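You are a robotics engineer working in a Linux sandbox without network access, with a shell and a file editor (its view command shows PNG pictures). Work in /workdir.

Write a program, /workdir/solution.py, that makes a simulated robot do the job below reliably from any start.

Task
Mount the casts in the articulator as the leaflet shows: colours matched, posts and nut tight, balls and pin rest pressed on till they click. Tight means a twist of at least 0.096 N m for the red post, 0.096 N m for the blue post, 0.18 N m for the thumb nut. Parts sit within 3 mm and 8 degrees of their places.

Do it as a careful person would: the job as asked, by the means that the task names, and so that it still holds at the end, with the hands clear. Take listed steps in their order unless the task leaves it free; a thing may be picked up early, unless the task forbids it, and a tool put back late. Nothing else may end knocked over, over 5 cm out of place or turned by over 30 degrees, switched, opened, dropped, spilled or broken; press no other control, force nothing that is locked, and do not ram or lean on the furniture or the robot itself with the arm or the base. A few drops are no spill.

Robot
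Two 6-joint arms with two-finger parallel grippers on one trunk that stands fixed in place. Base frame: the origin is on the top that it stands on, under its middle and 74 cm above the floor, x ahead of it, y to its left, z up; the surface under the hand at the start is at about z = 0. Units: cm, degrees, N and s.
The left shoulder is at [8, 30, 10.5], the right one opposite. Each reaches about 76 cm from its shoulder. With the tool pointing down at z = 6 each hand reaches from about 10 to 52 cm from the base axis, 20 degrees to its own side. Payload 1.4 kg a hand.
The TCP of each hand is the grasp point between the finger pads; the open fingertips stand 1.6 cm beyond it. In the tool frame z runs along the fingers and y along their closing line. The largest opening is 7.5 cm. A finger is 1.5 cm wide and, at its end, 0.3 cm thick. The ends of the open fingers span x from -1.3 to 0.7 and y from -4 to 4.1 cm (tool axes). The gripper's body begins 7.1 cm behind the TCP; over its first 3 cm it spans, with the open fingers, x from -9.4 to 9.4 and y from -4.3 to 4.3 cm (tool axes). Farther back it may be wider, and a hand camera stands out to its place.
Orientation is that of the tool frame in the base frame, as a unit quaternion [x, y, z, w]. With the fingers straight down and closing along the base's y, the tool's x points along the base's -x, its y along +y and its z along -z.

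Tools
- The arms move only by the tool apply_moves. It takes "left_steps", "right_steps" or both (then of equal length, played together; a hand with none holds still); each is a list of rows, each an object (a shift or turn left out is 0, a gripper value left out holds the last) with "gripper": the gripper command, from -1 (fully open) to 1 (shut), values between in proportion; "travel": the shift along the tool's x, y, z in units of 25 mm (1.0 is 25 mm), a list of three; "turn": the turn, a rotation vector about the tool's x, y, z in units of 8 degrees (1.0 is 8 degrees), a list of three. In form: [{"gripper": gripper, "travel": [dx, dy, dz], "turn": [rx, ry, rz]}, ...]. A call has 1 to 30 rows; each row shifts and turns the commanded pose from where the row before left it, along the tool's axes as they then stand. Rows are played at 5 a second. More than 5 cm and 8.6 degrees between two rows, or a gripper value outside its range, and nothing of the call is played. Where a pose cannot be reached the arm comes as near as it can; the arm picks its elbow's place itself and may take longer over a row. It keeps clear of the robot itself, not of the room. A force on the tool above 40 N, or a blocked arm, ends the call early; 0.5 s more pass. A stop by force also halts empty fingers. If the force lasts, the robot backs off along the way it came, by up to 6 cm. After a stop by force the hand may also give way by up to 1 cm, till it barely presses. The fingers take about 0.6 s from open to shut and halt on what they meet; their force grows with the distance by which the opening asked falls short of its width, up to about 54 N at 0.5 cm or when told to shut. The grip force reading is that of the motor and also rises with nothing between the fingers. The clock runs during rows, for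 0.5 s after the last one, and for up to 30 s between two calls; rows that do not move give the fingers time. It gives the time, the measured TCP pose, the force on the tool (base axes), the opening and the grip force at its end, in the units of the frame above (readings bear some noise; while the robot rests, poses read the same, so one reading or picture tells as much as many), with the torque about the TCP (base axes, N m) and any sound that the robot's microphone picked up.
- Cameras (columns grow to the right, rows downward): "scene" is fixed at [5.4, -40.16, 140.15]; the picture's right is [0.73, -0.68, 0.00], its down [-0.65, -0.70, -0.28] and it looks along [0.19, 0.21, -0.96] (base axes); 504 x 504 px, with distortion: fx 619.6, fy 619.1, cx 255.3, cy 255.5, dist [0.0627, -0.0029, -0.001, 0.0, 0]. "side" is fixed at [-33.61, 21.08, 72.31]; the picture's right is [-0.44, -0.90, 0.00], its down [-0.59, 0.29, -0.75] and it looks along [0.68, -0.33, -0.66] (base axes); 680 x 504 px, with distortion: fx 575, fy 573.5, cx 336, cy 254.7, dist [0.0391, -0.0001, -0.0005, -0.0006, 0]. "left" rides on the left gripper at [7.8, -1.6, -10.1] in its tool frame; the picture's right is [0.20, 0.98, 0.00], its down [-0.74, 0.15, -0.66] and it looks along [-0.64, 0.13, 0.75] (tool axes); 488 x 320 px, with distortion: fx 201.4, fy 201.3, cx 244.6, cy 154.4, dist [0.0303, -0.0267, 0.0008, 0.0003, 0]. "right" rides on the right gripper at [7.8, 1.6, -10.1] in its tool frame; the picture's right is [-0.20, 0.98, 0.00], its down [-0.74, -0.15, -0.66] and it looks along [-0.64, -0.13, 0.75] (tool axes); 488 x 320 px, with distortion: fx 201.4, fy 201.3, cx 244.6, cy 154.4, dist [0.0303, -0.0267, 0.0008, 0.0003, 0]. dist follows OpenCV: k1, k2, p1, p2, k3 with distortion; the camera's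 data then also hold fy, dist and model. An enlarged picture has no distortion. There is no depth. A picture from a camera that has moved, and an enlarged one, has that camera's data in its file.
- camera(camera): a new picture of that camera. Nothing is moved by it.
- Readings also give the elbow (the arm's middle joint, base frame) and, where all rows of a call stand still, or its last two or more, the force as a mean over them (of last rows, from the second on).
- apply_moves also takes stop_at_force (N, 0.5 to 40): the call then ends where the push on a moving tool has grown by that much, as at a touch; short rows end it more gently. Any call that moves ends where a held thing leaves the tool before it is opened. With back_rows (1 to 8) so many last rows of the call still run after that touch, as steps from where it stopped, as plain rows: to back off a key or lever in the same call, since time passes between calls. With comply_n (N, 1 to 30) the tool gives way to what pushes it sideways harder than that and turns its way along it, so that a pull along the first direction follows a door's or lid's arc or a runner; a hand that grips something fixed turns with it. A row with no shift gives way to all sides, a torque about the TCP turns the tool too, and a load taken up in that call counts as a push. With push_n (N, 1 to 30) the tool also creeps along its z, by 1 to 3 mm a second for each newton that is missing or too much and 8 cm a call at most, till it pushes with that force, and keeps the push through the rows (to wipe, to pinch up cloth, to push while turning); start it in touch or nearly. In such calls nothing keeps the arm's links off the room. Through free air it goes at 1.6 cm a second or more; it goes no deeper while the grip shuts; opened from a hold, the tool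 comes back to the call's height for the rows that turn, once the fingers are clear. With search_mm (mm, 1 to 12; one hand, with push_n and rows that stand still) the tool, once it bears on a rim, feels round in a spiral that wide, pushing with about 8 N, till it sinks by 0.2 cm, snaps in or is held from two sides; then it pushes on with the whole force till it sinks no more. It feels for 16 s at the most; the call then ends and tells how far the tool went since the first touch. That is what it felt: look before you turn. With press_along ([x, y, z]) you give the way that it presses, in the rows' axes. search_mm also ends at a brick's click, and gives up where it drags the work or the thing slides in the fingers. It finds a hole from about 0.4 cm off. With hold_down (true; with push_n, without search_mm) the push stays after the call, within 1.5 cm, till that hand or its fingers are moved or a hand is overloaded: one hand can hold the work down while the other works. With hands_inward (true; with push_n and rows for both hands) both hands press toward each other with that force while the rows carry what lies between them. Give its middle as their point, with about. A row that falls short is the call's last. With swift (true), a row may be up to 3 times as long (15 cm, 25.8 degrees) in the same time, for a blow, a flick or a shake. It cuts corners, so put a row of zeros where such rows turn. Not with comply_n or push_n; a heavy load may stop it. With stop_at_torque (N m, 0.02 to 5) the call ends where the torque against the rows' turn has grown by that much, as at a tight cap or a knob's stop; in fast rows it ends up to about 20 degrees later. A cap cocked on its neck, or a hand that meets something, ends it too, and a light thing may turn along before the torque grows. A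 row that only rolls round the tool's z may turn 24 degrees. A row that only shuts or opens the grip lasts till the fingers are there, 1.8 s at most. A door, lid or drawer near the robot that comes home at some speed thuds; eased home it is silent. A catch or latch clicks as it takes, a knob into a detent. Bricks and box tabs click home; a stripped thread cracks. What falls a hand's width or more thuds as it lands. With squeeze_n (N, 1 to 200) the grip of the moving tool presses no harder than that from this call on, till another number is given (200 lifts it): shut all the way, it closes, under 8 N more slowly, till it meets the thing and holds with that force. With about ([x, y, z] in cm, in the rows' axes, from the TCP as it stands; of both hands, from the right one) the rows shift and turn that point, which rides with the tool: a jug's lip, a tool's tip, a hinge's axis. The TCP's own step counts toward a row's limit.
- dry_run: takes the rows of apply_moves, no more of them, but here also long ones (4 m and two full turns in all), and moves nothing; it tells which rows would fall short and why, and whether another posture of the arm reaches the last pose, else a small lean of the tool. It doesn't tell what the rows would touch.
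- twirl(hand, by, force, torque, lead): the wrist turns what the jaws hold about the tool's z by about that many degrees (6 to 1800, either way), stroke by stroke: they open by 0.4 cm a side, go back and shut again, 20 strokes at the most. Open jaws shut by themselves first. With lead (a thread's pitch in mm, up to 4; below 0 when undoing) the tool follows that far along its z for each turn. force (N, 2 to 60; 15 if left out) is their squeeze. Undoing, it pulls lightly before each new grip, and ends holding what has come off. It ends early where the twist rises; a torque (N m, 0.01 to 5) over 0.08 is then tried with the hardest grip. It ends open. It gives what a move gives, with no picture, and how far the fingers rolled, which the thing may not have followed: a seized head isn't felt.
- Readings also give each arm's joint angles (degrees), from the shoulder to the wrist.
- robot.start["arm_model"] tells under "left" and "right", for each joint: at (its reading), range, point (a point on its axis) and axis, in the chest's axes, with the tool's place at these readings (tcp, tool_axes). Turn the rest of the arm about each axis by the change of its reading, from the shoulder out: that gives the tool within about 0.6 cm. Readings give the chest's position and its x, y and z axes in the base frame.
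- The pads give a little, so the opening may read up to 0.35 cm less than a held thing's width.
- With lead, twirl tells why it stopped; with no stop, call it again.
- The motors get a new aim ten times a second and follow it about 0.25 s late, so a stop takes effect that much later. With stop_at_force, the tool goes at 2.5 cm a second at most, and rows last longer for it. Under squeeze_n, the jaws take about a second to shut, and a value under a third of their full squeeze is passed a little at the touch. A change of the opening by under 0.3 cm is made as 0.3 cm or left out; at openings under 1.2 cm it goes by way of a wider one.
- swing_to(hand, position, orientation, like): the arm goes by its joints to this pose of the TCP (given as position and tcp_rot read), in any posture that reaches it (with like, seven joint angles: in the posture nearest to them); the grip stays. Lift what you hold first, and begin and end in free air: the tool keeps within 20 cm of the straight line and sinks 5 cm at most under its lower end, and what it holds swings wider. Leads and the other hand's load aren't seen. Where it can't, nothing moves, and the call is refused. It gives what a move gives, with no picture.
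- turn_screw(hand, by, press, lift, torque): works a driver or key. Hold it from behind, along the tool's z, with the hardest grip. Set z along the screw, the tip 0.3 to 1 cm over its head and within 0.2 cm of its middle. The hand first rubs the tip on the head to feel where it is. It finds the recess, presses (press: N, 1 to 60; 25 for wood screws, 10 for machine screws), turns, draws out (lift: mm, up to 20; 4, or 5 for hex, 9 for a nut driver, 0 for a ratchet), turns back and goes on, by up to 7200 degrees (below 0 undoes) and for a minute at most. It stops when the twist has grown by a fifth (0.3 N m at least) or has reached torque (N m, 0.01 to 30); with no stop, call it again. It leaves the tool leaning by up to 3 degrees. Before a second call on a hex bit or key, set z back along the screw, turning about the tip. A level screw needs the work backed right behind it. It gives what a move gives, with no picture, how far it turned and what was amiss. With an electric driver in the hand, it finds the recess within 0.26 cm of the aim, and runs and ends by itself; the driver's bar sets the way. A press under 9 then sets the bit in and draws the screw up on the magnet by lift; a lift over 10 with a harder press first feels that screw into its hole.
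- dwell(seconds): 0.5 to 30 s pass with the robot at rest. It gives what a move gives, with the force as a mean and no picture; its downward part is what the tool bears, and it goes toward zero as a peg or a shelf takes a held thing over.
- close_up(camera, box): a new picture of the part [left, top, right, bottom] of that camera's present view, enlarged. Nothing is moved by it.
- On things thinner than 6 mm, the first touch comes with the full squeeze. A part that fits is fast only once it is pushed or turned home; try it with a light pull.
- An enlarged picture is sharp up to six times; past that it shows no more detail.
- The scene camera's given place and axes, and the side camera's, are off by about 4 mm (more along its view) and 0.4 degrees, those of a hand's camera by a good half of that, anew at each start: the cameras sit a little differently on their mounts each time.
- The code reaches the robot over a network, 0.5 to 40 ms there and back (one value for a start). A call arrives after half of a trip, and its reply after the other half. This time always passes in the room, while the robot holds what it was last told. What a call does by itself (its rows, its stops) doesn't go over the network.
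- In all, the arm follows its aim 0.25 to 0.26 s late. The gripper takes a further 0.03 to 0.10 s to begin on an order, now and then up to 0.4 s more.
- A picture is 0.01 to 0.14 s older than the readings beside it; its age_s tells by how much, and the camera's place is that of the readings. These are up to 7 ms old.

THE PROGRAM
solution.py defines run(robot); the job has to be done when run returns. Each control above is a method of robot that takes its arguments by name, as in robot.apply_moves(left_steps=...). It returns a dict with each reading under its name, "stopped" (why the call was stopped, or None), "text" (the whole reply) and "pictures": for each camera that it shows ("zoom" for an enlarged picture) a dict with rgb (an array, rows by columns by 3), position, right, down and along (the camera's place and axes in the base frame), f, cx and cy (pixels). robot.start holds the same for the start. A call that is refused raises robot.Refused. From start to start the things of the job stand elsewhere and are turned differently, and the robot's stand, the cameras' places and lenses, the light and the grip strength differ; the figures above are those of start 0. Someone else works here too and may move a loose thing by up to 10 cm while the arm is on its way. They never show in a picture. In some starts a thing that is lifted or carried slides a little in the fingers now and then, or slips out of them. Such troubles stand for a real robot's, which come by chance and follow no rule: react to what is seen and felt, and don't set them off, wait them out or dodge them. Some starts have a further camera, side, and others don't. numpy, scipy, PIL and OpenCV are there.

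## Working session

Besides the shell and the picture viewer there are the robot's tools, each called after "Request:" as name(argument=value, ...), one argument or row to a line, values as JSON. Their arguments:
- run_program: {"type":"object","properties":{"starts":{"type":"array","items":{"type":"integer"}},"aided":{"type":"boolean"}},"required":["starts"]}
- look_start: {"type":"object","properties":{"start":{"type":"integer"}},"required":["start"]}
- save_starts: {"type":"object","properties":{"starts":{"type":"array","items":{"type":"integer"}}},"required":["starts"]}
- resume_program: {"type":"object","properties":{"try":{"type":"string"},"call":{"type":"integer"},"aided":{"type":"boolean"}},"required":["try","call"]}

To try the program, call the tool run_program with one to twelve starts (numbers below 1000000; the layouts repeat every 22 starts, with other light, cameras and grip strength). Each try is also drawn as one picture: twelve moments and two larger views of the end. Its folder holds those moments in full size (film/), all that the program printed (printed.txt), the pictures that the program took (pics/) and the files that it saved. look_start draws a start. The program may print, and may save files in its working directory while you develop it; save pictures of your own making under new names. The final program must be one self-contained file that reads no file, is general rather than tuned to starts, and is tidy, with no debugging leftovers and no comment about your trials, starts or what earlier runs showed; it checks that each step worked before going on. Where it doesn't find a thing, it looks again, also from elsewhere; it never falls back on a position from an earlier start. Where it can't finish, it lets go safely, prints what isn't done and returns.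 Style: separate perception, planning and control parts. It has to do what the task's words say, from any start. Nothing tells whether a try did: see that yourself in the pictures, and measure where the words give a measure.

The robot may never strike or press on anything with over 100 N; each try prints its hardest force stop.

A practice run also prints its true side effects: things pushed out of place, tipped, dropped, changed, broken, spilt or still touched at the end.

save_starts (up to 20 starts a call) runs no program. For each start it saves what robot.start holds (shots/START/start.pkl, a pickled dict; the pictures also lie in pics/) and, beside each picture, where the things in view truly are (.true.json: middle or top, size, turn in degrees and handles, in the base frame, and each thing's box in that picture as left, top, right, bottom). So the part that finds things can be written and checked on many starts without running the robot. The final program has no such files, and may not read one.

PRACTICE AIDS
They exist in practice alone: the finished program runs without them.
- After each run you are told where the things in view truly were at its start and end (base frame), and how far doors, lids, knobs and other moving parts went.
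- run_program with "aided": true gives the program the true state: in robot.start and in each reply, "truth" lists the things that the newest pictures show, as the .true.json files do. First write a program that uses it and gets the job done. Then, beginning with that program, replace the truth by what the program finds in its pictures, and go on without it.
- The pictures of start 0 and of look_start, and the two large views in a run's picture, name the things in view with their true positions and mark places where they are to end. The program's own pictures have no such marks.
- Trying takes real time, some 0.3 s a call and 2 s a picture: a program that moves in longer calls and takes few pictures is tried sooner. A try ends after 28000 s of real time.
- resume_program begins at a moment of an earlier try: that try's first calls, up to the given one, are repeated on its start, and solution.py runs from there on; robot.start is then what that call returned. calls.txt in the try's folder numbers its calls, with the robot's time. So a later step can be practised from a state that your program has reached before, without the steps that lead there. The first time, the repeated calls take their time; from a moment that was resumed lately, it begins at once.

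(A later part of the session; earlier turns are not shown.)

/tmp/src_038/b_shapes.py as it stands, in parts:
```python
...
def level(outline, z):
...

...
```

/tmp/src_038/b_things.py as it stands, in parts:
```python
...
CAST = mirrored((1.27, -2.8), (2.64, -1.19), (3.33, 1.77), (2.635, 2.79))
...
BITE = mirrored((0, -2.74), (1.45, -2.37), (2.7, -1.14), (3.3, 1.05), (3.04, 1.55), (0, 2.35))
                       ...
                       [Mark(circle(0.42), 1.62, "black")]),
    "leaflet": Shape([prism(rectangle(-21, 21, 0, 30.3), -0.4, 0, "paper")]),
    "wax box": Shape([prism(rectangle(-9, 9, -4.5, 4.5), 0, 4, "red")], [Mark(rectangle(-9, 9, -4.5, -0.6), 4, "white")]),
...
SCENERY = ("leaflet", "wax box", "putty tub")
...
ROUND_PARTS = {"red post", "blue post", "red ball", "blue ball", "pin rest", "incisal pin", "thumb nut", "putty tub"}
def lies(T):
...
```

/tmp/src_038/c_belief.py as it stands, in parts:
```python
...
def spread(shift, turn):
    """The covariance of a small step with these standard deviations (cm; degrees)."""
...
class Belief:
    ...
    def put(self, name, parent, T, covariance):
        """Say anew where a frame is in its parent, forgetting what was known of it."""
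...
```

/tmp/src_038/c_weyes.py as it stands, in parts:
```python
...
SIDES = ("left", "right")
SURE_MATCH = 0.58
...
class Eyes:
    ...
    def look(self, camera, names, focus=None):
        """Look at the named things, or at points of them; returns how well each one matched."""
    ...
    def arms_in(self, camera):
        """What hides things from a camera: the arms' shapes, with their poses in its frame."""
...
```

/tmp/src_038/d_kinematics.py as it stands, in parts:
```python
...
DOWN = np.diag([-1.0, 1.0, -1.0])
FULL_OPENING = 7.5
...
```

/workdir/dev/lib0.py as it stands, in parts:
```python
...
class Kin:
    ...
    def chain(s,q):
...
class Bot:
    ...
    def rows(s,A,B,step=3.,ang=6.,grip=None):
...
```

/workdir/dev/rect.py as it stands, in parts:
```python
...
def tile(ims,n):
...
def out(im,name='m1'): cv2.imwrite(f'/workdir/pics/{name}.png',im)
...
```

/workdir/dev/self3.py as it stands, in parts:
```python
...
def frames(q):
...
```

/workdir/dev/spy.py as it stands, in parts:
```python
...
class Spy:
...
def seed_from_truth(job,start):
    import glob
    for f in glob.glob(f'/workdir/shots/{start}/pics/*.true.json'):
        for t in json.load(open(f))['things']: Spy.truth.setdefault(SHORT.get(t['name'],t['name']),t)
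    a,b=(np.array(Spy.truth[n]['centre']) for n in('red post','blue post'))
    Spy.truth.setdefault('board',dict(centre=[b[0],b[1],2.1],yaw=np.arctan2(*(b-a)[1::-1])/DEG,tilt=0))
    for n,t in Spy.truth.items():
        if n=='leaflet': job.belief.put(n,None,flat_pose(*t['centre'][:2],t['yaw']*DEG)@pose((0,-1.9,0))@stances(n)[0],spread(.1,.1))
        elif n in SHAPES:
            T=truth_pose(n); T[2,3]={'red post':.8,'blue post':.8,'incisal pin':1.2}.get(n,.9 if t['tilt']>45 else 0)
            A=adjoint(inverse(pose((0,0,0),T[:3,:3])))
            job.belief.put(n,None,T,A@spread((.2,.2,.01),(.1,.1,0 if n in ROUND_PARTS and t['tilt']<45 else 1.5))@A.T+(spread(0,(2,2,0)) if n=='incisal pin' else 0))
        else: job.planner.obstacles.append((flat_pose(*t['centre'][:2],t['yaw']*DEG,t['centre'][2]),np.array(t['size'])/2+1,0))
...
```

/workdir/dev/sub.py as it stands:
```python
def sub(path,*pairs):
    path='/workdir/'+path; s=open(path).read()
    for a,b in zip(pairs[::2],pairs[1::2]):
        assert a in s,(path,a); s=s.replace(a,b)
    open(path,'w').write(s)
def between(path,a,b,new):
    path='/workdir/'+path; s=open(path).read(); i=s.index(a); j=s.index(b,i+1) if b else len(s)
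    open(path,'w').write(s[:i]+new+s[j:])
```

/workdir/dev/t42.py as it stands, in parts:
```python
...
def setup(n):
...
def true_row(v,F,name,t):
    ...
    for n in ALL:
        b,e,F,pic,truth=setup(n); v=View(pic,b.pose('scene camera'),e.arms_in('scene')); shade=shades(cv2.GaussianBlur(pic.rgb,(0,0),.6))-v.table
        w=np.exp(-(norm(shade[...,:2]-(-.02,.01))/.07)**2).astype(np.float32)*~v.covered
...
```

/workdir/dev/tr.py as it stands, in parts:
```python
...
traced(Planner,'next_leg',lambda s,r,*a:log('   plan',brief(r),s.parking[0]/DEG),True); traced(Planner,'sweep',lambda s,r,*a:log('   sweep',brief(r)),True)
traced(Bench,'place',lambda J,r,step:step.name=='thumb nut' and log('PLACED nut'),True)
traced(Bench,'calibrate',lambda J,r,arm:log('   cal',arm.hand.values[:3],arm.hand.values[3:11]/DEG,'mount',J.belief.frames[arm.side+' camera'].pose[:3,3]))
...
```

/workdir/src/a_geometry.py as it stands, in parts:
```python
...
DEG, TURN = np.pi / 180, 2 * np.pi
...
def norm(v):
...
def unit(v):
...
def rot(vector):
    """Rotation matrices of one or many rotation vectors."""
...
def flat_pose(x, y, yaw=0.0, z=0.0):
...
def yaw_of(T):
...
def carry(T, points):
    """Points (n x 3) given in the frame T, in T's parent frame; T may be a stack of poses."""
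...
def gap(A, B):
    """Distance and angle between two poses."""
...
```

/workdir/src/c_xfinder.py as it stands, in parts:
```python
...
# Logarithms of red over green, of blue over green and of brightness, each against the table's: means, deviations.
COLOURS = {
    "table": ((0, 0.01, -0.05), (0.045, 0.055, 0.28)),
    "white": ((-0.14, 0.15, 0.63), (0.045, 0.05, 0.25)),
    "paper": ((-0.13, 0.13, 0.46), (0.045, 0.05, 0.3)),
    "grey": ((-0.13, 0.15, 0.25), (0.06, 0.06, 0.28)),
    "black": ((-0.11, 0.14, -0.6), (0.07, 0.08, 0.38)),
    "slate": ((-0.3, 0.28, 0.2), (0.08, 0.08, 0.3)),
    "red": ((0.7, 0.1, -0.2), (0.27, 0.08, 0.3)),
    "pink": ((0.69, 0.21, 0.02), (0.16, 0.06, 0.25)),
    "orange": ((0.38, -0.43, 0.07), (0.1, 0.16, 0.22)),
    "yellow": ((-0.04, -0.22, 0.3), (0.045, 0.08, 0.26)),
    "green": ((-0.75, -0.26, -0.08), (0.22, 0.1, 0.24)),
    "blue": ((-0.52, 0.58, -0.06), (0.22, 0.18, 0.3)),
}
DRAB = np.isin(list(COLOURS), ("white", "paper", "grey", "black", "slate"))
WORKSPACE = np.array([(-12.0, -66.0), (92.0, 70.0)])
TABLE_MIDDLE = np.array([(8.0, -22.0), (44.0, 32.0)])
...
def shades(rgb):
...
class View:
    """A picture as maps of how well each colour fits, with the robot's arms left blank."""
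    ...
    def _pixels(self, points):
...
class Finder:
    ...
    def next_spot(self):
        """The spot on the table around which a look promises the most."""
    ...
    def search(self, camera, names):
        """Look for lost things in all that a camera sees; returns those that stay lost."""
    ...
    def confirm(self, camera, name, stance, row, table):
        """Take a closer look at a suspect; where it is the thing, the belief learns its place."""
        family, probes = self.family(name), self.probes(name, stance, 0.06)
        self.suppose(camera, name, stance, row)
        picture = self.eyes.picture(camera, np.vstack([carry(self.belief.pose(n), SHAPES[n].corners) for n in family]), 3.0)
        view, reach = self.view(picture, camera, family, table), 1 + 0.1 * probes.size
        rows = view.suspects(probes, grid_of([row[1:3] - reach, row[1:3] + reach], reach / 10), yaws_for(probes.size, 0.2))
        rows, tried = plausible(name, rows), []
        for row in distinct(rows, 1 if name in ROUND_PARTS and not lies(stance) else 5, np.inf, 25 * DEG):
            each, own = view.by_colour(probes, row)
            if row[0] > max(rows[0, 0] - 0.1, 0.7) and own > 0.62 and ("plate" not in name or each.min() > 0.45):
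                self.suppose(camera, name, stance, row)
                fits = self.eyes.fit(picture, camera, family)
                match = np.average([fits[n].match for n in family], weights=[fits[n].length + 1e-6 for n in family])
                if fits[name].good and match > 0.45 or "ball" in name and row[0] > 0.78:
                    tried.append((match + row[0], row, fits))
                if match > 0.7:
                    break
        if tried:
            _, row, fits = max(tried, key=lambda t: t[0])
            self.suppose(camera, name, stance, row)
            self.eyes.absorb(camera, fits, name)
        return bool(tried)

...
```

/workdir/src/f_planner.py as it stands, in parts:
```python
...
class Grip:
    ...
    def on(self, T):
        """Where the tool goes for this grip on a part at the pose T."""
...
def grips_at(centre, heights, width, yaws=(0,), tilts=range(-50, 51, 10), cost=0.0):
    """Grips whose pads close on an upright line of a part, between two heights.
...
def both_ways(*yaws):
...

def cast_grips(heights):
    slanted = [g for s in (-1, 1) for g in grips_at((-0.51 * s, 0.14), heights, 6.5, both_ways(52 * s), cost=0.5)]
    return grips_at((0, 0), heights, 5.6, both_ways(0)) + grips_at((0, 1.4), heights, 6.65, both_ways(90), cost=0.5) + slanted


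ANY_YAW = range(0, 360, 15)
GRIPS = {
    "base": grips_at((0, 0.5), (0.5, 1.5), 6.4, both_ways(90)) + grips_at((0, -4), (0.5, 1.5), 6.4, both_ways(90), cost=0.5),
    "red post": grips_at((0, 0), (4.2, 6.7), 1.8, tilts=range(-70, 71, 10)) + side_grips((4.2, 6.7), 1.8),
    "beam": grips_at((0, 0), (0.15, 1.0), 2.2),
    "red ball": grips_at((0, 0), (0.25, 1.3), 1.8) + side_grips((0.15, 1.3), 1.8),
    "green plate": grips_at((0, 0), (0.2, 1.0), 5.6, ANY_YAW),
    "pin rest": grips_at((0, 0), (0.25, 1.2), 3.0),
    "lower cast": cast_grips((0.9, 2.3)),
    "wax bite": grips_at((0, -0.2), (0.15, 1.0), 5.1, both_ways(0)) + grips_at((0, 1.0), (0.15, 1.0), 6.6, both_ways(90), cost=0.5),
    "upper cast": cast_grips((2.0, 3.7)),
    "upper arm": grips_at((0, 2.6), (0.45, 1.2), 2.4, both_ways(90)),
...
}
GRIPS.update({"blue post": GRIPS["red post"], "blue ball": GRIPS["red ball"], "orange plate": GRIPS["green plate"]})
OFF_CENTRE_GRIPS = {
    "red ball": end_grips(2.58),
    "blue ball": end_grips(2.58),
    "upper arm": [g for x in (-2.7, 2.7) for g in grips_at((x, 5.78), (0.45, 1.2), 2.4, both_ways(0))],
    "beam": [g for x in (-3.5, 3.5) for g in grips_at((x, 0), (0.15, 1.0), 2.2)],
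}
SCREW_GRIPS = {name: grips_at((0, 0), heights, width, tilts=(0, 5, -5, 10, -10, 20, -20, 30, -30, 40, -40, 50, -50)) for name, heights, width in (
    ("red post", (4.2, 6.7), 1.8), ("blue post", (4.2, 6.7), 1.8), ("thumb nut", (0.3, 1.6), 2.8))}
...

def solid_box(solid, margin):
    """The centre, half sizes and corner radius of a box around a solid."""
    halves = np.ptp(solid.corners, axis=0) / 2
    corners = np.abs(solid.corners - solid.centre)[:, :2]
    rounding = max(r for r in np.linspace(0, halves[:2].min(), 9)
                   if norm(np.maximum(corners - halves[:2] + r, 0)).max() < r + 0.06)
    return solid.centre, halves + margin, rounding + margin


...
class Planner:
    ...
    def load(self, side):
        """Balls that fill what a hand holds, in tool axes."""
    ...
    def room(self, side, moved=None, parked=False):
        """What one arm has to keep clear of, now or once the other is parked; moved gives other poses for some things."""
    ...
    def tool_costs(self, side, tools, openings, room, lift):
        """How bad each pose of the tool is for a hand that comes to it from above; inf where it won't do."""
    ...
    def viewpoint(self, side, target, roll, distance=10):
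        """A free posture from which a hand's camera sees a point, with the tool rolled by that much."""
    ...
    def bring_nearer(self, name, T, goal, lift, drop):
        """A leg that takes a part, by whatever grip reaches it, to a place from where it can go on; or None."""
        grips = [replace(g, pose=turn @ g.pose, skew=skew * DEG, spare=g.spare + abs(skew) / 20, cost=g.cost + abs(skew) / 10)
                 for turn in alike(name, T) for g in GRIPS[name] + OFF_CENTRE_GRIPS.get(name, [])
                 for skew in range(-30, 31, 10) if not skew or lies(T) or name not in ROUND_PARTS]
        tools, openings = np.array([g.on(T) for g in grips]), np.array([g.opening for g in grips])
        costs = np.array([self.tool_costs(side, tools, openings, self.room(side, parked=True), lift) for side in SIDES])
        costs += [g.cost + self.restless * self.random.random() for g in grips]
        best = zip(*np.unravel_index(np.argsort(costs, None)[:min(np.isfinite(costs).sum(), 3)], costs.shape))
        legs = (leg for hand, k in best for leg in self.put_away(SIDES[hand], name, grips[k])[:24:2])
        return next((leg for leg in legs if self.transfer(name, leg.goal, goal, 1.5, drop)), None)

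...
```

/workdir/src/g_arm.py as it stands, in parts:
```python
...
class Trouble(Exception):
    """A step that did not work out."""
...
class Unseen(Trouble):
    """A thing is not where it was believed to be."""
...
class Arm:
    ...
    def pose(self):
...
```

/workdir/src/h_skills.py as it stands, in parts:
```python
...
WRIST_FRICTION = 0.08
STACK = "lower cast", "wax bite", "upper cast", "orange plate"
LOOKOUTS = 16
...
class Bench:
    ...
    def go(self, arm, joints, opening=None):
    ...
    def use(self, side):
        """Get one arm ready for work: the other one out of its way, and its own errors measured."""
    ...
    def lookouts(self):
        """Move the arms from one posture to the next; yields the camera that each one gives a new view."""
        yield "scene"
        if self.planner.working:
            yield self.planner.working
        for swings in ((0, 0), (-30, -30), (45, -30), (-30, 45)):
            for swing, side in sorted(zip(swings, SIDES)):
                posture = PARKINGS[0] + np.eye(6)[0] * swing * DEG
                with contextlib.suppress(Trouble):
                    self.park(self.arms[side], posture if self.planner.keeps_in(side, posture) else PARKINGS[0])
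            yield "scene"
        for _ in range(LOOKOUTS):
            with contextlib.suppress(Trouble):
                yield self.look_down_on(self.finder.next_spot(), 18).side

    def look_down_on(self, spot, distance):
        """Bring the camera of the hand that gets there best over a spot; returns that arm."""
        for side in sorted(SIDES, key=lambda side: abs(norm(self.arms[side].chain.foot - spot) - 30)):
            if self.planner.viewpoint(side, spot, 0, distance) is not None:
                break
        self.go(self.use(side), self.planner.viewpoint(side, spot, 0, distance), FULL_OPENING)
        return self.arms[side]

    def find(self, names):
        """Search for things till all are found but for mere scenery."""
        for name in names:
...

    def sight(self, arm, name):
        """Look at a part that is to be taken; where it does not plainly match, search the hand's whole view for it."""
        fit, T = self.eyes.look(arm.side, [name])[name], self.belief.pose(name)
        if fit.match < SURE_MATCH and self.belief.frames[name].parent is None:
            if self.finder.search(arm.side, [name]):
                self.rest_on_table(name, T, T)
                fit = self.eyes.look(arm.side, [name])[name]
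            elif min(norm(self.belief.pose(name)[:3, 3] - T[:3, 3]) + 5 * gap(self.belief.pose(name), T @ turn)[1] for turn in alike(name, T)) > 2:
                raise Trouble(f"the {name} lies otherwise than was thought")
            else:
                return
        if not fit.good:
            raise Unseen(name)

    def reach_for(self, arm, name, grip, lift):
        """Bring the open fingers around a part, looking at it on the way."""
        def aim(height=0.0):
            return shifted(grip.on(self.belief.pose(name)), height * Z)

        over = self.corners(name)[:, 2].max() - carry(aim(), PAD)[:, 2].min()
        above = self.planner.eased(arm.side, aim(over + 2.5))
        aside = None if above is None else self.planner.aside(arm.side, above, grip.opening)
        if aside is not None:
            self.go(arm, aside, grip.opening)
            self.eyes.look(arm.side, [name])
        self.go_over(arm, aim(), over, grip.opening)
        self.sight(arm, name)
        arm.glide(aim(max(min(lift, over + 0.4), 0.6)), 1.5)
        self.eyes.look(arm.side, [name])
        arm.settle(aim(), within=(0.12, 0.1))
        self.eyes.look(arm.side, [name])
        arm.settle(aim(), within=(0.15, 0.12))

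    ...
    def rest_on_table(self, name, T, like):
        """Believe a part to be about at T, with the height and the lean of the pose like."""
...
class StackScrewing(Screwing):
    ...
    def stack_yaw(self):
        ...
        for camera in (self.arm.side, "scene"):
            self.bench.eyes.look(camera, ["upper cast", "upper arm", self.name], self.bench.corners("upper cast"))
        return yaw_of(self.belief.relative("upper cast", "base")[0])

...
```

```bash
cd /workdir/dev && cat > t51.py <<'E'
from t42 import *
from rect import tile,out
ims=[]
for n,name in [(124,'upper cast'),(148,'upper cast'),(14,'upper cast'),(122,'upper cast'),(116,'upper arm'),(123,'upper arm'),(109,'pin rest'),(116,'beam'),(104,'beam'),(118,'thumb nut'),(109,'blue ball'),(151,'red ball'),(151,'base'),(155,'blue ball'),(110,'blue ball'),(118,'pin rest')]:
    b,e,F,pic,truth=setup(n); v=View(pic,b.pose('scene camera'),e.arms_in('scene')); shade=shades(cv2.GaussianBlur(pic.rgb,(0,0),.6))-v.table
    row,pr=true_row(v,F,name,truth[name]); P=carry(flat_pose(*row[1:]),pr.points); r,c,_=v._pixels(P)
    print(n,name,'table',v.table,{list(COLOURS)[k]:np.median(shade[r,c][pr.colours==k],0).round(2).tolist() for k in np.unique(pr.colours)},np.median(pic.rgb[r,c][pr.colours>0],0))
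    r0,c0=int(r.mean()),int(c.mean()); im=np.pad(pic.rgb,((40,40),(40,40),(0,0)))[r0:r0+80,c0:c0+80,::-1].astype(np.uint8); im=cv2.resize(im,(320,320),interpolation=cv2.INTER_CUBIC); cv2.putText(im,f'{n} {name}',(4,16),0,.55,(255,0,255),2); ims.append(im)
out(tile(ims,4))
E
python3 t51.py
```

```text
124 upper cast table [ 0.11 -0.14  4.63] {'table': [-0.019999999552965164, 0.019999999552965164, -0.5799999833106995], 'white': [-0.11999999731779099, 0.10999999940395355, 0.4399999976158142]} [157.  158.5 152.5]
148 upper cast table [ 0.13 -0.16  4.77] {'table': [0.0, -0.0, -0.6299999952316284], 'white': [-0.12999999523162842, 0.11999999731779099, 0.41999998688697815]} [181.5 179.  171. ]
14 upper cast table [ 0.16 -0.14  4.64] {'table': [-0.019999999552965164, 0.019999999552965164, -0.5299999713897705], 'white': [-0.12999999523162842, 0.11999999731779099, 0.47999998927116394]} [168.5 164.5 161.5]
122 upper cast table [ 0.14 -0.21  4.67] {'table': [-0.03999999910593033, 0.05000000074505806, -0.33000001311302185], 'white': [-0.12999999523162842, 0.12999999523162842, 0.550000011920929]} [188.5 187.5 174.5]
116 upper arm table [ 0.22 -0.21  4.37] {'table': [0.0, -0.019999999552965164, 0.550000011920929], 'grey': [-0.14000000059604645, 0.1599999964237213, 0.7400000095367432], 'black': [-0.10999999940395355, 0.14000000059604645, -0.07999999821186066]} [128. 117. 110.]
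123 upper arm table [ 0.19 -0.2   4.67] {'table': [-0.019999999552965164, 0.009999999776482582, 0.1899999976158142], 'grey': [-0.17000000178813934, 0.18000000715255737, 0.6700000166893005], 'black': [-0.11999999731779099, 0.1599999964237213, -0.12999999523162842]} [106.  99.  96.]
109 pin rest table [ 0.15 -0.23  4.49] {'table': [-0.009999999776482582, -0.009999999776482582, 0.3700000047683716], 'white': [-0.12999999523162842, 0.15000000596046448, 0.699999988079071], 'grey': [-0.1599999964237213, 0.1899999976158142, 0.9900000095367432]} [182. 174. 163.]
116 beam table [ 0.22 -0.21  4.37] {'table': [-0.0, -0.0, 0.28999999165534973], 'grey': [-0.14000000059604645, 0.1599999964237213, 0.6800000071525574], 'black': [-0.09000000357627869, 0.15000000596046448, -1.1100000143051147]} [167. 154. 147.]
104 beam table [ 0.18 -0.18  4.55] {'table': [0.0, 0.0, 0.10999999940395355], 'grey': [-0.14000000059604645, 0.1599999964237213, 0.5799999833106995], 'black': [-0.10999999940395355, 0.12999999523162842, -0.6000000238418579]} [172. 166. 162.]
118 thumb nut table [ 0.16 -0.19  4.51] {'table': [-0.009999999776482582, 0.009999999776482582, 0.3199999928474426], 'black': [-0.07000000029802322, 0.10999999940395355, -0.03999999910593033]} [87.  80.5 76. ]
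109 blue ball table [ 0.15 -0.23  4.49] {'table': [-0.009999999776482582, 0.019999999552965164, 0.25], 'grey': [-0.05999999865889549, 0.07999999821186066, -0.05000000074505806], 'blue': [-0.3499999940395355, 0.47999998927116394, -0.20000000298023224]} [67.  72.5 72.5]
151 red ball table [ 0.1  -0.09  4.59] {'table': [0.05999999865889549, 0.0, -0.10999999940395355], 'grey': [-0.05999999865889549, 0.07999999821186066, 0.10999999940395355], 'red': [0.4399999976158142, 0.07000000029802322, -0.20999999344348907]} [103.  67.  64.]
151 base table [ 0.1  -0.09  4.59] {'table': [-0.009999999776482582, 0.009999999776482582, -0.09000000357627869], 'grey': [-0.15000000596046448, 0.18000000715255737, 0.5899999737739563], 'red': [0.46000000834465027, 0.11999999731779099, 0.14000000059604645], 'blue': [-0.3499999940395355, 0.4699999988079071, 0.18000000715255737]} [160.  168.5 184.5]
155 blue ball table [ 0.14 -0.21  4.47] {'table': [-0.029999999329447746, 0.05999999865889549, 0.09000000357627869], 'grey': [-0.15000000596046448, 0.2199999988079071, 0.1899999976158142], 'blue': [-0.4699999988079071, 0.6000000238418579, 0.029999999329447746]} [ 64.5  90.  123.5]
110 blue ball table [ 0.13 -0.1   4.71] {'table': [-0.029999999329447746, 0.05999999865889549, 0.019999999552965164], 'grey': [-0.20000000298023224, 0.25999999046325684, 0.36000001430511475], 'blue': [-0.6200000047683716, 0.6800000071525574, -0.18000000715255737]} [101.  113.5 162.5]
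118 pin rest table [ 0.16 -0.19  4.51] {'table': [0.019999999552965164, -0.029999999329447746, 0.3499999940395355], 'white': [-0.1599999964237213, 0.18000000715255737, 1.0299999713897705], 'grey': [-0.1599999964237213, 0.18000000715255737, 0.6299999952316284]} [253. 254. 251.]
```

View /workdir/pics/m1.png

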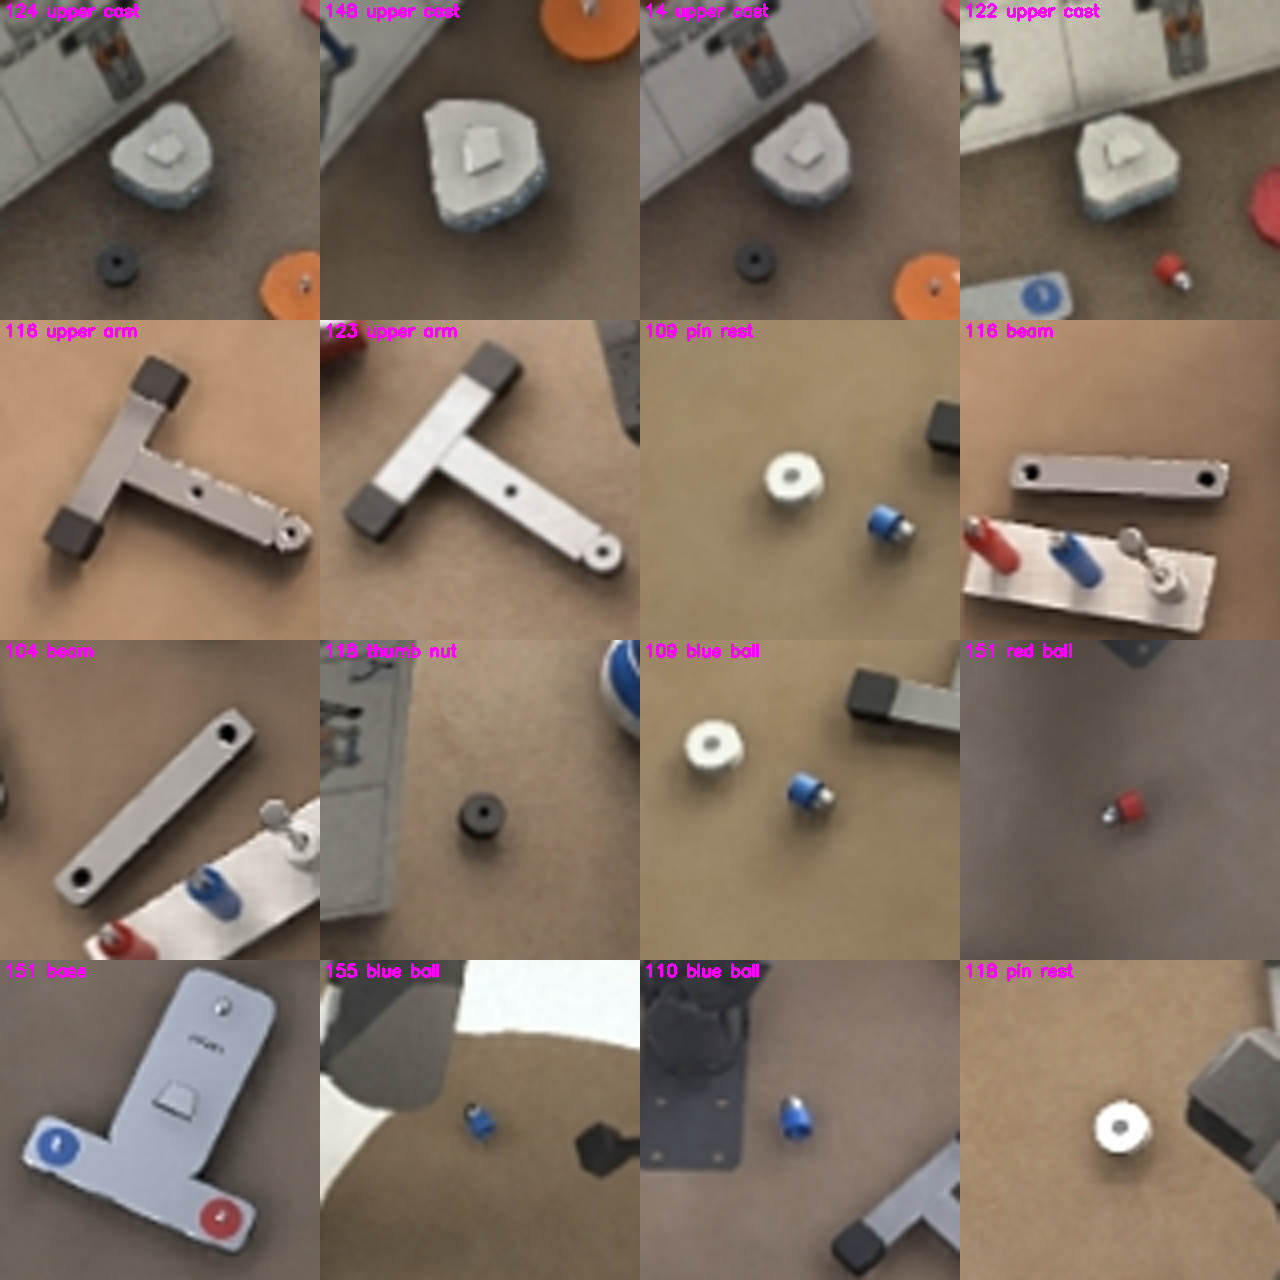

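```bash
cd /workdir && python3 - <<'E'
import sys; sys.path.insert(0,'dev')
from sub import *
s=open('src/c_xfinder.py').read()
a=s.index('COLOURS = {'); b=s.index('WORKSPACE')
s=s[:a]+'''COLOURS = {
    "table": ((0, 0.01, -0.1), (0.045, 0.055, 0.45)),
    "white": ((-0.135, 0.14, 0.68), (0.05, 0.055, 0.42)),
    "grey": ((-0.13, 0.145, 0.35), (0.06, 0.06, 0.48)),
    "black": ((-0.11, 0.14, -0.52), (0.07, 0.08, 0.42)),
    "slate": ((-0.3, 0.28, 0.1), (0.08, 0.08, 0.4)),
    "red": ((0.66, 0.1, -0.15), (0.27, 0.08, 0.4)),
    "pink": ((0.69, 0.21, 0.02), (0.16, 0.06, 0.35)),
    "orange": ((0.38, -0.43, 0.07), (0.1, 0.16, 0.35)),
    "yellow": ((-0.04, -0.22, 0.3), (0.045, 0.08, 0.35)),
    "green": ((-0.75, -0.26, -0.08), (0.22, 0.1, 0.35)),
    "blue": ((-0.5, 0.58, -0.06), (0.22, 0.18, 0.4)),
}
DRAB = np.isin(list(COLOURS), ("white", "grey", "black", "slate"))
'''+s[b:]
open('src/c_xfinder.py','w').write(s)
sub('src/b_things.py','-0.4, 0, "paper")','-0.4, 0, "grey")')
E
grep -n paper src/*.py; cat dev/env.py | head -20; python3 build.py spy tr trf; cd dev; python3 t50.py 2>/dev/null
```

```text
import sys,glob
src=''.join(open(f).read() for f in sorted(glob.glob('/workdir/src/*.py')))+open('/workdir/dev/spy.py').read()
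exec(compile(src,'sol','exec'))
sys.path.insert(0,'/workdir/dev')
from rect import tile,out
3163 lines
        beam n48 median [0.99 0.99 0.99] worst 109:91/86/97 116:93/88/99 4:95/92/99 50:96/93/99 10:97/99/95
   upper arm n47 median [0.98 0.98 0.99] worst 116:85/77/97 123:89/83/99 4:89/84/96 109:90/85/97 148:90/88/93
    red ball n83 median [0.9  0.94 0.86] worst 151:73/86/60 105:76/75/76 133:76/78/75 145:79/85/73 23:79/88/69
   blue ball n77 median [0.87 0.94 0.8 ] worst 109:67/63/71 155:68/69/68 110:71/64/79 154:74/71/78 105:76/85/66
    pin rest n58 median [0.98 0.99 0.98] worst 109:75/77/73 133:88/90/85 129:89/85/92 16:89/99/78 118:89/96/82
   thumb nut n76 median [0.99 0.99 0.99] worst 118:82/69/92 108:90/82/96 147:90/80/99 121:91/93/89 15:92/87/96
       board n53 median [0.93 0.92 0.99] worst 159:81/79/87 5:84/85/79 110:86/83/100 108:88/85/99 126:88/85/100
     leaflet n82 median [0.94 0.94 0.95] worst 13:82/90/76 145:83/87/79 105:84/88/80 127:84/86/82 133:84/88/80
   putty tub n14 median [0.96 0.96  nan] worst 135:89/89/nan 145:89/89/nan 101:89/89/nan 113:90/90/nan 8:95/95/nan
        base n59 median [0.99 0.99 0.99] worst 151:95/95/95 109:96/97/94 18:97/98/94 112:97/96/99 15:98/97/99
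 green plate n59 median [0.96 0.99 0.92] worst 151:90/98/84 23:91/99/84 20:91/99/84 133:91/99/84 29:92/99/87
  lower cast n63 median [0.99 0.99 0.99] worst 104:96/94/97 121:97/99/95 124:97/98/96 136:97/96/97 16:97/99/95
    wax bite n58 median [0.86 0.92 0.82] worst 155:75/81/71 105:77/86/70 108:78/89/69 151:78/82/75 20:79/95/67
  upper cast n68 median [0.95 0.97 0.96] worst 122:74/94/58 100:81/88/75 124:82/75/88 146:83/85/81 14:84/83/85
orange plate n65 median [0.97 0.99 0.95] worst 109:85/92/80 105:86/98/77 118:90/93/88 131:91/97/86 16:92/98/88
     wax box n34 median [0.8  0.89 0.64] worst 149:71/83/49 17:73/81/58 147:73/86/51 109:76/82/64 4:76/88/54
[109, 155, 105, 118, 122, 151, 133, 145, 110, 23, 116, 108, 4, 100, 16, 148, 159, 104, 111, 13]
```

```bash
cd /workdir && python3 - <<'E'
import sys; sys.path.insert(0,'dev')
from sub import *
sub('src/c_xfinder.py','if row[0] > max(rows[0, 0] - 0.1, 0.7) and own','if row[0] > max(rows[0, 0] - 0.1, 0.66) and own',
'if fits[name].good and match > 0.45 or "ball"','if fits[name].good and match > max(0.45, 1.35 - row[0]) or "ball"')
sub('src/h_skills.py','''        for _ in range(LOOKOUTS):
            with contextlib.suppress(Trouble):
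                yield self.look_down_on(self.finder.next_spot(), 18).side

    def look_down_on(self, spot, distance):
        """Bring the camera of the hand that gets there best over a spot; returns that arm."""
        for side in sorted(SIDES, key=lambda side: abs(norm(self.arms[side].chain.foot - spot) - 30)):
            if self.planner.viewpoint(side, spot, 0, distance) is not None:
                break
        self.go(self.use(side), self.planner.viewpoint(side, spot, 0, distance), FULL_OPENING)
        return self.arms[side]
''','''        for _ in range(LOOKOUTS):
            with contextlib.suppress(Trouble):
                yield self.look_down_on(self.finder.next_spot(), 18)

    def look_down_on(self, spot, distance):
        """Bring the camera of the hand that gets there best over a spot, or near it; returns that camera."""
        inward = unit(level(TABLE_MIDDLE, 0).mean(0) - spot) * (1, 1, 0)
        sides = sorted(SIDES, key=lambda side: abs(norm(self.arms[side].chain.foot - spot) - 30))
        for aim, side in itertools.product(spot + np.outer((0, 0.5, 1), distance * inward), sides):
            if self.planner.viewpoint(side, aim, 0, distance) is not None:
                self.go(self.use(side), self.planner.viewpoint(side, aim, 0, distance), FULL_OPENING)
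                return side
        raise Trouble("no hand gets a view there")
''','''    def sight(self, arm, name):
        """Look at a part that is to be taken; where it does not plainly match, search the hand's whole view for it."""
        fit, T = self.eyes.look(arm.side, [name])[name], self.belief.pose(name)
        if fit.match < SURE_MATCH and self.belief.frames[name].parent is None:
            if self.finder.search(arm.side, [name]):
                self.rest_on_table(name, T, T)
                fit = self.eyes.look(arm.side, [name])[name]
            elif min(norm(self.belief.pose(name)[:3, 3] - T[:3, 3]) + 5 * gap(self.belief.pose(name), T @ turn)[1] for turn in alike(name, T)) > 2:
                raise Trouble(f"the {name} lies otherwise than was thought")
            else:
                return
        if not fit.good:
            raise Unseen(name)
''','''    def sight(self, camera, name):
        """Look at a part that is to be taken; where it does not plainly match, search the camera's whole view for it."""
        fit, T = self.eyes.look(camera, [name])[name], self.belief.pose(name)
        if fit.match < SURE_MATCH and self.belief.frames[name].parent is None:
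            if not self.finder.search(camera, [name]):
                gaps = [gap(self.belief.pose(name), T @ turn) for turn in alike(name, T)]
                if min(distance + 5 * angle for distance, angle in gaps) > 2:
                    raise Trouble(f"the {name} lies otherwise than was thought")
                return
            self.rest_on_table(name, T, T)
            fit = self.eyes.look(camera, [name])[name]
        if not fit.good:
            raise Unseen(name)
''','self.sight(arm, name)\n        arm.glide','self.sight(arm.side, name)\n        arm.glide')
sub('src/f_planner.py','''def cast_grips(heights):
    slanted = [g for s in (-1, 1) for g in grips_at((-0.51 * s, 0.14), heights, 6.5, both_ways(52 * s), cost=0.5)]
    return grips_at((0, 0), heights, 5.6, both_ways(0)) + grips_at((0, 1.4), heights, 6.65, both_ways(90), cost=0.5) + slanted
''','''def cast_grips(heights):
    return grips_at((0, 0), heights, 5.6, both_ways(0)) + grips_at((0, 1.4), heights, 6.65, both_ways(90), cost=0.5)


def outline_grips(outline, heights):
    """Grips across a flat part, at all the yaws at which its two farthest ends lie opposite each other."""
    out = []
    for yaw in range(0, 360, 10):
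        turn = rot(yaw * DEG * Z)[:2, :2]
        seen = outline @ turn
        ends = np.array([np.average(seen, 0, np.exp(side * seen[:, 1] / 0.1)) for side in (1, -1)])
        offset, width = np.ptp(ends, axis=0)
        if offset < 1.3:
            out += grips_at(turn @ ends.mean(0), heights, width, [yaw], cost=0.5 + offset)
    return out
''','''SCREW_GRIPS =''','''OUTLINE_GRIPS = {"lower cast": outline_grips(CAST, (0.9, 2.3)), "wax bite": outline_grips(BITE, (0.15, 1.0)),
                 "upper cast": outline_grips(CAST, (2.0, 3.7))}
SCREW_GRIPS =''','''        grips = [replace(g, pose=turn @ g.pose, skew=skew * DEG, spare=g.spare + abs(skew) / 20, cost=g.cost + abs(skew) / 10)
                 for turn in alike(name, T) for g in GRIPS[name] + OFF_CENTRE_GRIPS.get(name, [])
                 for skew in range(-30, 31, 10) if not skew or lies(T) or name not in ROUND_PARTS]
        tools, openings = np.array([g.on(T) for g in grips]), np.array([g.opening for g in grips])
        costs = np.array([self.tool_costs(side, tools, openings, self.room(side, parked=True), lift) for side in SIDES])
''','''        grips, own = all_grips(name, T), {name: None if name in OUTLINE_GRIPS else T}
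        tools, openings = np.array([g.on(T) for g in grips]), np.array([g.opening for g in grips])
        costs = np.array([self.tool_costs(side, tools, openings, self.room(side, own, True), lift) for side in SIDES])
''','''def solid_box(solid, margin):''','''def all_grips(name, T):
    """Every grip on a part at the pose T, also those that only serve to shift it."""
    skews = range(-30, 31, 10) if lies(T) or name not in ROUND_PARTS else [0]
    return OUTLINE_GRIPS.get(name) or [
        replace(g, pose=turn @ g.pose, skew=skew * DEG, spare=g.spare + abs(skew) / 20, cost=g.cost + abs(skew) / 10)
        for turn in alike(name, T) for g in GRIPS[name] + OFF_CENTRE_GRIPS.get(name, []) for skew in skews]


def solid_box(solid, margin):''')
sub('dev/spy.py',"""    for n,t in Spy.truth.items():
        if n=='leaflet'""","""    for n,T in pickle.load(open('/workdir/dev/scenery.pkl','rb'))[start%22].items():
        if n in SCENERY and n not in Spy.truth: job.belief.put(n,None,T,spread(.1,.1))
    for n,t in Spy.truth.items():
        if n=='leaflet'""")
E
grep -n "look_down_on\|sight" dev/tr.py; cd dev; (python3 t13.py > /tmp/t13.txt 2>&1 &); python3 - <<'E'
from env import *
for n,G in OUTLINE_GRIPS.items(): print(n,[(round(yaw_of(g.pose@pose(rotation=DOWN))/DEG),g.pose[:2,3].round(1).tolist(),round(g.width,2),round(g.cost,1)) for g in G if g.pose[2,2]<-.999][:16])
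E
python3 feas.py 20 14 1
```

```text
50:traced(Bench,'slide_base',lambda J,r,leg:errs(J,'base')); traced(Bench,'find'); traced(Bench,'sight',None,True); traced(Bench,'check_seated',None,True)
54:traced(Bench,'look_down_on',lambda J,r,spot,d:log('   look down on',spot,r.side),True); traced(Arm,'back_out'); traced(Job,'recover'); traced(Job,'attempt',None,True)
lower cast [(0, [0.0, -0.0], np.float64(5.59), np.float64(0.5)), (30, [-0.7, -0.0], np.float64(6.79), np.float64(1.1)), (40, [-0.7, 0.0], np.float64(6.77), np.float64(1.0)), (50, [-0.4, 0.3], np.float64(6.56), np.float64(0.9)), (60, [-0.3, 0.4], np.float64(6.62), np.float64(0.5)), (70, [-0.3, 0.4], np.float64(6.6), np.float64(1.2)), (80, [-0.1, 1.5], np.float64(6.53), np.float64(1.2)), (90, [-0.0, 1.8], np.float64(6.66), np.float64(0.5)), (100, [0.1, 1.5], np.float64(6.53), np.float64(1.2)), (110, [0.3, 0.4], np.float64(6.6), np.float64(1.2)), (120, [0.3, 0.4], np.float64(6.62), np.float64(0.5)), (130, [0.4, 0.3], np.float64(6.56), np.float64(0.9)), (140, [0.7, 0.0], np.float64(6.77), np.float64(1.0)), (150, [0.7, -0.0], np.float64(6.79), np.float64(1.1)), (180, [0.0, -0.0], np.float64(5.59), np.float64(0.5)), (-150, [-0.7, -0.0], np.float64(6.79), np.float64(1.1))]
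wax bite [(0, [0.0, -0.2], np.float64(5.07), np.float64(0.5)), (10, [0.1, -0.2], np.float64(4.97), np.float64(0.8)), (60, [-0.2, 0.1], np.float64(6.3), np.float64(1.3)), (70, [-0.2, 0.2], np.float64(6.34), np.float64(0.6)), (80, [-0.0, 1.0], np.float64(6.44), np.float64(1.3)), (90, [-0.0, 1.1], np.float64(6.56), np.float64(0.5)), (100, [0.0, 1.0], np.float64(6.44), np.float64(1.3)), (110, [0.2, 0.2], np.float64(6.34), np.float64(0.6)), (120, [0.2, 0.1], np.float64(6.3), np.float64(1.3)), (170, [-0.1, -0.2], np.float64(4.97), np.float64(0.8)), (180, [0.0, -0.2], np.float64(5.07), np.float64(0.5)), (-170, [0.1, -0.2], np.float64(4.97), np.float64(0.8)), (-120, [-0.2, 0.1], np.float64(6.3), np.float64(1.3)), (-110, [-0.2, 0.2], np.float64(6.34), np.float64(0.6)), (-100, [-0.0, 1.0], np.float64(6.44), np.float64(1.3)), (-90, [-0.0, 1.1], np.float64(6.56), np.float64(0.5))]
upper cast [(0, [0.0, -0.0], np.float64(5.59), np.float64(0.5)), (30, [-0.7, -0.0], np.float64(6.79), np.float64(1.1)), (40, [-0.7, 0.0], np.float64(6.77), np.float64(1.0)), (50, [-0.4, 0.3], np.float64(6.56), np.float64(0.9)), (60, [-0.3, 0.4], np.float64(6.62), np.float64(0.5)), (70, [-0.3, 0.4], np.float64(6.6), np.float64(1.2)), (80, [-0.1, 1.5], np.float64(6.53), np.float64(1.2)), (90, [-0.0, 1.8], np.float64(6.66), np.float64(0.5)), (100, [0.1, 1.5], np.float64(6.53), np.float64(1.2)), (110, [0.3, 0.4], np.float64(6.6), np.float64(1.2)), (120, [0.3, 0.4], np.float64(6.62), np.float64(0.5)), (130, [0.4, 0.3], np.float64(6.56), np.float64(0.9)), (140, [0.7, 0.0], np.float64(6.77), np.float64(1.0)), (150, [0.7, -0.0], np.float64(6.79), np.float64(1.1)), (180, [0.0, -0.0], np.float64(5.59), np.float64(0.5)), (-150, [-0.7, -0.0], np.float64(6.79), np.float64(1.1))]
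20 [34.  9.] -59 bp:l3/l198 rp:l2/l198 b:l3 bb:l3+r5 rb:r2+r5 gp:l5 pr:l3 lc:l2+l5 wb:r1+l4 uc:l3 op:l4 ua:l5 ip:l4 tn:r3/l192 13s
14 [30. 17.] -141 bp:l2/l198 rp:l2/l198 b:l3 bb:l8 rb:r5 gp:r2+r4 pr:l5 lc:l7 wb:r3+l5 uc:l3 op:l2 ua:l4 ip:l4 tn:l3/l198 6s
1 [32. -1.] 96 bp:l2/l198 rp:l2/l198 b:l3 bb:l5 rb:r3+r5 gp:r4 pr:l3 lc:r4 wb:r5 uc:r3 op:r3 ua:l5 ip:l4 tn:r3/r156 6s
```

```bash
cd /workdir/dev; sed -i "s/log('   look down on',spot,r.side)/log('   look down on',spot,r)/" tr.py; SEED=2 python3 feas.py | cut -c1-200; cat /tmp/t13.txt | cut -c1-330
```

```text
0 [ 28. -14.] 133 bp:r2/r198 rp:r2/r198 b:r2 bb:l1(skew-10)!!+r6 rb:r5 gp:r3 pr:r3 lc:r7 wb:r6 uc:r3 op:r3 ua:l2+r4 ip:r4 tn:r4/r198 9s
1 [32. -1.] 96 bp:l2/l198 rp:l2/l198 b:l3 bb:l5 rb:r3+r5 gp:r4 pr:l3 lc:r4 wb:r5 uc:r3 op:r3 ua:l5 ip:l4 tn:r3/r150 6s
2 [35.  8.] -137 bp:l2/l198 rp:l2/l198 b:l3 bb:l3+r5 rb:l5 gp:l2+r4 pr:l4 lc:l2+r5 wb:r2+l5 uc:l3 op:l2 ua:l3 ip:l4 tn:l3/l198 7s
3 [39. 12.] -14 bp:l3/l198 rp:l3/l198 b:l3 bb:l2(skew-10)+l6 rb:l5 gp:l2+l3 pr:l5 lc:l6 wb:r2+l4 uc:l5 op:l3 ua:l1+l7 ip:l4 tn:l3/l156 8s
4 [27. 24.] 176 bp:l3/l198 rp:l3/l198 b:l3 bb:l2(skew-10)+l3+r5 rb:r7 gp:l5 pr:l4 lc:l4+l5 wb:r6+l4 uc:l3 op:l3 ua:l1+l6 ip:l4 tn:l3/l180 13s
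5 [24. 12.] -169 bp:l2/l198 rp:l2/l198 b:l2 bb:l5 rb:r5 gp:r2+r4 pr:l4 lc:r4 wb:r4+l5 uc:l4 op:l3 ua:l2+l4 ip:l4 tn:l3/l198 8s
50 [35. 21.] -139 bp:l2/l198 rp:l3/l198 b:l3 bb:l5 rb:l3+r4 gp:l4 pr:l3 lc:l2+l7 wb:l5 uc:l2 op:l2 ua:l8 ip:l4 tn:l3/l198 7s
51 [ 31. -10.] 39 bp:r3/r198 rp:r2/r198 b:r3 bb:r3+r5 rb:r5 gp:r4 pr:l4 lc:r7 wb:r6 uc:r4 op:r3 ua:l3 ip:r4 tn:r4/r192 6s
8 [34.  8.] 111 bp:l2/l198 rp:l3/l198 b:l3 bb:l5 rb:r8 gp:l4 pr:l5 lc:l6 wb:l3+l4 uc:l3 op:l4 ua:l4+r3 ip:l4 tn:r3/l186 6s
9 [26. 24.] 158 SLIDE l2 bp:l2/l198 rp:l2/l198 b:l2 bb:l10 rb:r2+r5 gp:r3+l4 pr:l4 lc:l6 wb:l5 uc:l2 op:l5 ua:l3+l5 ip:l4 tn:l3/l198 8s
10 [36. 11.] 145 bp:l2/l198 rp:l3/l198 b:l3 bb:l5 rb:l3+l5 gp:l4 pr:l3 lc:r4 wb:r3+l4 uc:l3 op:l3 ua:l7+r4 ip:l4 tn:l3/l174 10s
11 [35. 14.] 76 bp:l3/l198 rp:l3/l198 b:l3 bb:l5 rb:r5 gp:l5 pr:l3 lc:r2+l4 wb:l6 uc:l3 op:l3 ua:l4+l4 ip:l4 tn:r6+l3/l150 7s
12 [31.  8.] -96 bp:l2/l198 rp:l2/l198 b:l3 bb:l5 rb:l5 gp:r4 pr:l4 lc:r7 wb:r5 uc:r3 op:r3 ua:l4 ip:l4 tn:r3/l198 5s
13 [39. 17.] -93 bp:l2/l198 rp:l2/l198 b:l3 bb:l5 rb:r3+r4 gp:l2+l4 pr:l4 lc:l3+l7 wb:l5 uc:l3 op:l3 ua:l4 ip:l4 tn:l3/l192 7s
14 [30. 17.] -141 bp:l2/l198 rp:l2/l198 b:l2 bb:l2+l5 rb:r5 gp:l2+r4 pr:l5 lc:l7 wb:r3+l5 uc:l3 op:l2 ua:l4 ip:l4 tn:l3/l198 8s
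15 [36. 14.] 122 bp:l3/l198 rp:l3/l198 b:l3 bb:l4+l5 rb:l5 gp:l2+r3 pr:l5 lc:l7 wb:l4 uc:l5 op:r2+l3 ua:l3+r4 ip:l4 tn:l4/l192 7s
16 [19. -3.] 102 bp:l2/l186 rp:l2/l198 b:l3 bb:l5 rb:r5 gp:r4 pr:l3 lc:r2+r4 wb:r4 uc:r3 op:r3 ua:l7 ip:l4 tn:r2/r198 7s
17 [33. 18.] -78 bp:l2/l198 rp:l2/l198 b:l3 bb:l5 rb:l5 gp:l5 pr:l4 lc:l4+l7 wb:r2+l5 uc:r2+l3 op:l3 ua:l4 ip:l4 tn:l3/l198 9s
18 [ 22. -22.] 124 SLIDE r3 bp:r2/r198 rp:r2/r198 b:r3 bb:l8 rb:r9 gp:r4 pr:l4!!+l4 lc:r3+r6 wb:r4 uc:r7+r3 op:r3 ua:l2+r4 ip:r4 tn:r3/r198 9s
19 [17.  7.] -73 bp:l2/l198 rp:l2/l198 b:l2 bb:l2+r5 rb:r5 gp:r5 pr:l4 lc:l2+l5 wb:r5 uc:r3 op:r3 ua:l4 ip:l4 tn:l3/l198 8s
20 [34.  9.] -59 bp:l3/l198 rp:l3/l198 b:l3 bb:r3+r6 rb:r2+r5 gp:l2+l4 pr:l4 lc:l2+l5 wb:r1+l4 uc:l3 op:l4 ua:l5 ip:l4 tn:r3/l150 18s
21 [37.  8.] 20 bp:l2/l198 rp:l2/l198 b:l3 bb:l5 rb:r1(skew-20)+r6 gp:l7 pr:l4 lc:l7 wb:r2+l7 uc:l3 op:l4 ua:l4 ip:l4 tn:l3/l150 5s
0 lost [('pin rest', [-3.0, -16.0])] 50s 19 shots cam [ 0.05  0.06 -0.09  0.17 -0.17  0.11] OFF ['red ball 0.1,0.3,7'] gone []
1 lost [('wax box', None)] 54s 17 shots cam [ 0.01  0.04  0.55 -0.18  0.06 -0.01] OFF ['red ball 0.1,0.1,-6'] gone []
4 lost [] 52s 17 shots cam [-0.01 -0.   -0.12  0.33 -0.26  0.14] OFF ['red ball 0.4,0.6,6', 'blue ball 0.5,0.4,-7'] gone []
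5 lost [] 46s 17 shots cam [ 0.    0.05  0.03  0.47 -0.39  0.17] OFF ['blue ball -0.5,0.3,13'] gone []
```

```bash
sleep 150; tail -n +5 /tmp/t13.txt | cut -c1-330
```

```text
12 lost [] 64s 17 shots cam [-0.05 -0.07 -0.4  -0.05  0.12 -0.16] OFF [] gone []
15 lost [('orange plate', [5.0, 8.0])] 47s 17 shots cam [ 0.    0.11  0.32 -0.28 -0.47  0.23] OFF ['red ball 0.2,0.2,7'] gone []
20 lost [] 48s 19 shots cam [ 0.07  0.05  0.57  0.36 -0.23  0.04] OFF [] gone []
        base T99/60/99 T99/58/99 T99/54/99 T99/54/99 T99/53/99 T96/56/96 T97/53/96
       board T89/84/87 T89/82/88 T87/84/85 T89/80/86 T91/77/90 T94/73/93 T87/80/84
        beam T96/91/94 T94/86/91 T97/82/95 T95/70/91 T94/70/89 T95/68/92 T97/65/96 T93/69/87 T93/69/87 T93/68/88 T96/65/93
    red ball T90/68/86 T94/59/95 T97/56/95 T99/48/98 T95/48/94 T97/46/96 T83/58/80 T96/35/94 T82/38/73 y85/33/82
   blue ball T94/56/97 T94/50/95 T95/44/97 T98/39/97 T87/48/86 T95/40/94 T92/39/90 T88/41/86 T86/42/78 y80/33/80
 green plate T99/85/99 T98/78/99 T99/77/99 T99/75/99 T99/71/99 T99/68/99 T99/64/99
    pin rest F71/12/93 F71/11/93 T99/99/98 T98/95/97 T99/94/99 T94/98/91 T99/91/99 T92/93/90
  lower cast T99/91/99 T99/88/99 T99/86/99 T91/93/99 T95/88/94 T99/81/99 T96/80/94 T97/63/94 y91/53/94
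    wax bite T94/85/99 T94/81/96 T99/68/99 T91/75/88 T99/66/99 T99/66/99 T98/66/95 T91/34/94 y95/38/94 y91/41/88 y90/40/83 y93/34/94
  upper cast T100/91/100 T100/73/100 T100/73/100 T99/72/100 T88/81/83 T98/61/100 T89/68/81 T97/60/96 y97/32/98 y96/29/96 y87/35/92 y92/29/84
orange plate T96/89/96 T99/84/99 T98/84/98 T98/82/97 T95/83/94 T96/69/94
   upper arm T98/88/97 T97/85/95 T96/85/96 T95/82/92 T95/79/93 T95/77/92 T97/72/95
   thumb nut T98/81/98 T97/81/94 T99/78/98 T99/74/99 T97/70/96 T96/65/94 T96/61/93
     leaflet ?97/96/94 ?97/89/94 ?98/87/97 ?97/79/95 ?93/71/97 ?93/70/95 ?93/62/88
     wax box ?93/84/94 ?92/83/93 ?85/85/86 ?84/81/85 ?76/82/81 ?68/23/72 T83/85/83
   putty tub ?99/61/99 ?99/59/99 ?99/52/99 ?80/62/80 ?72/66/72 T98/61/98 T88/56/88
```

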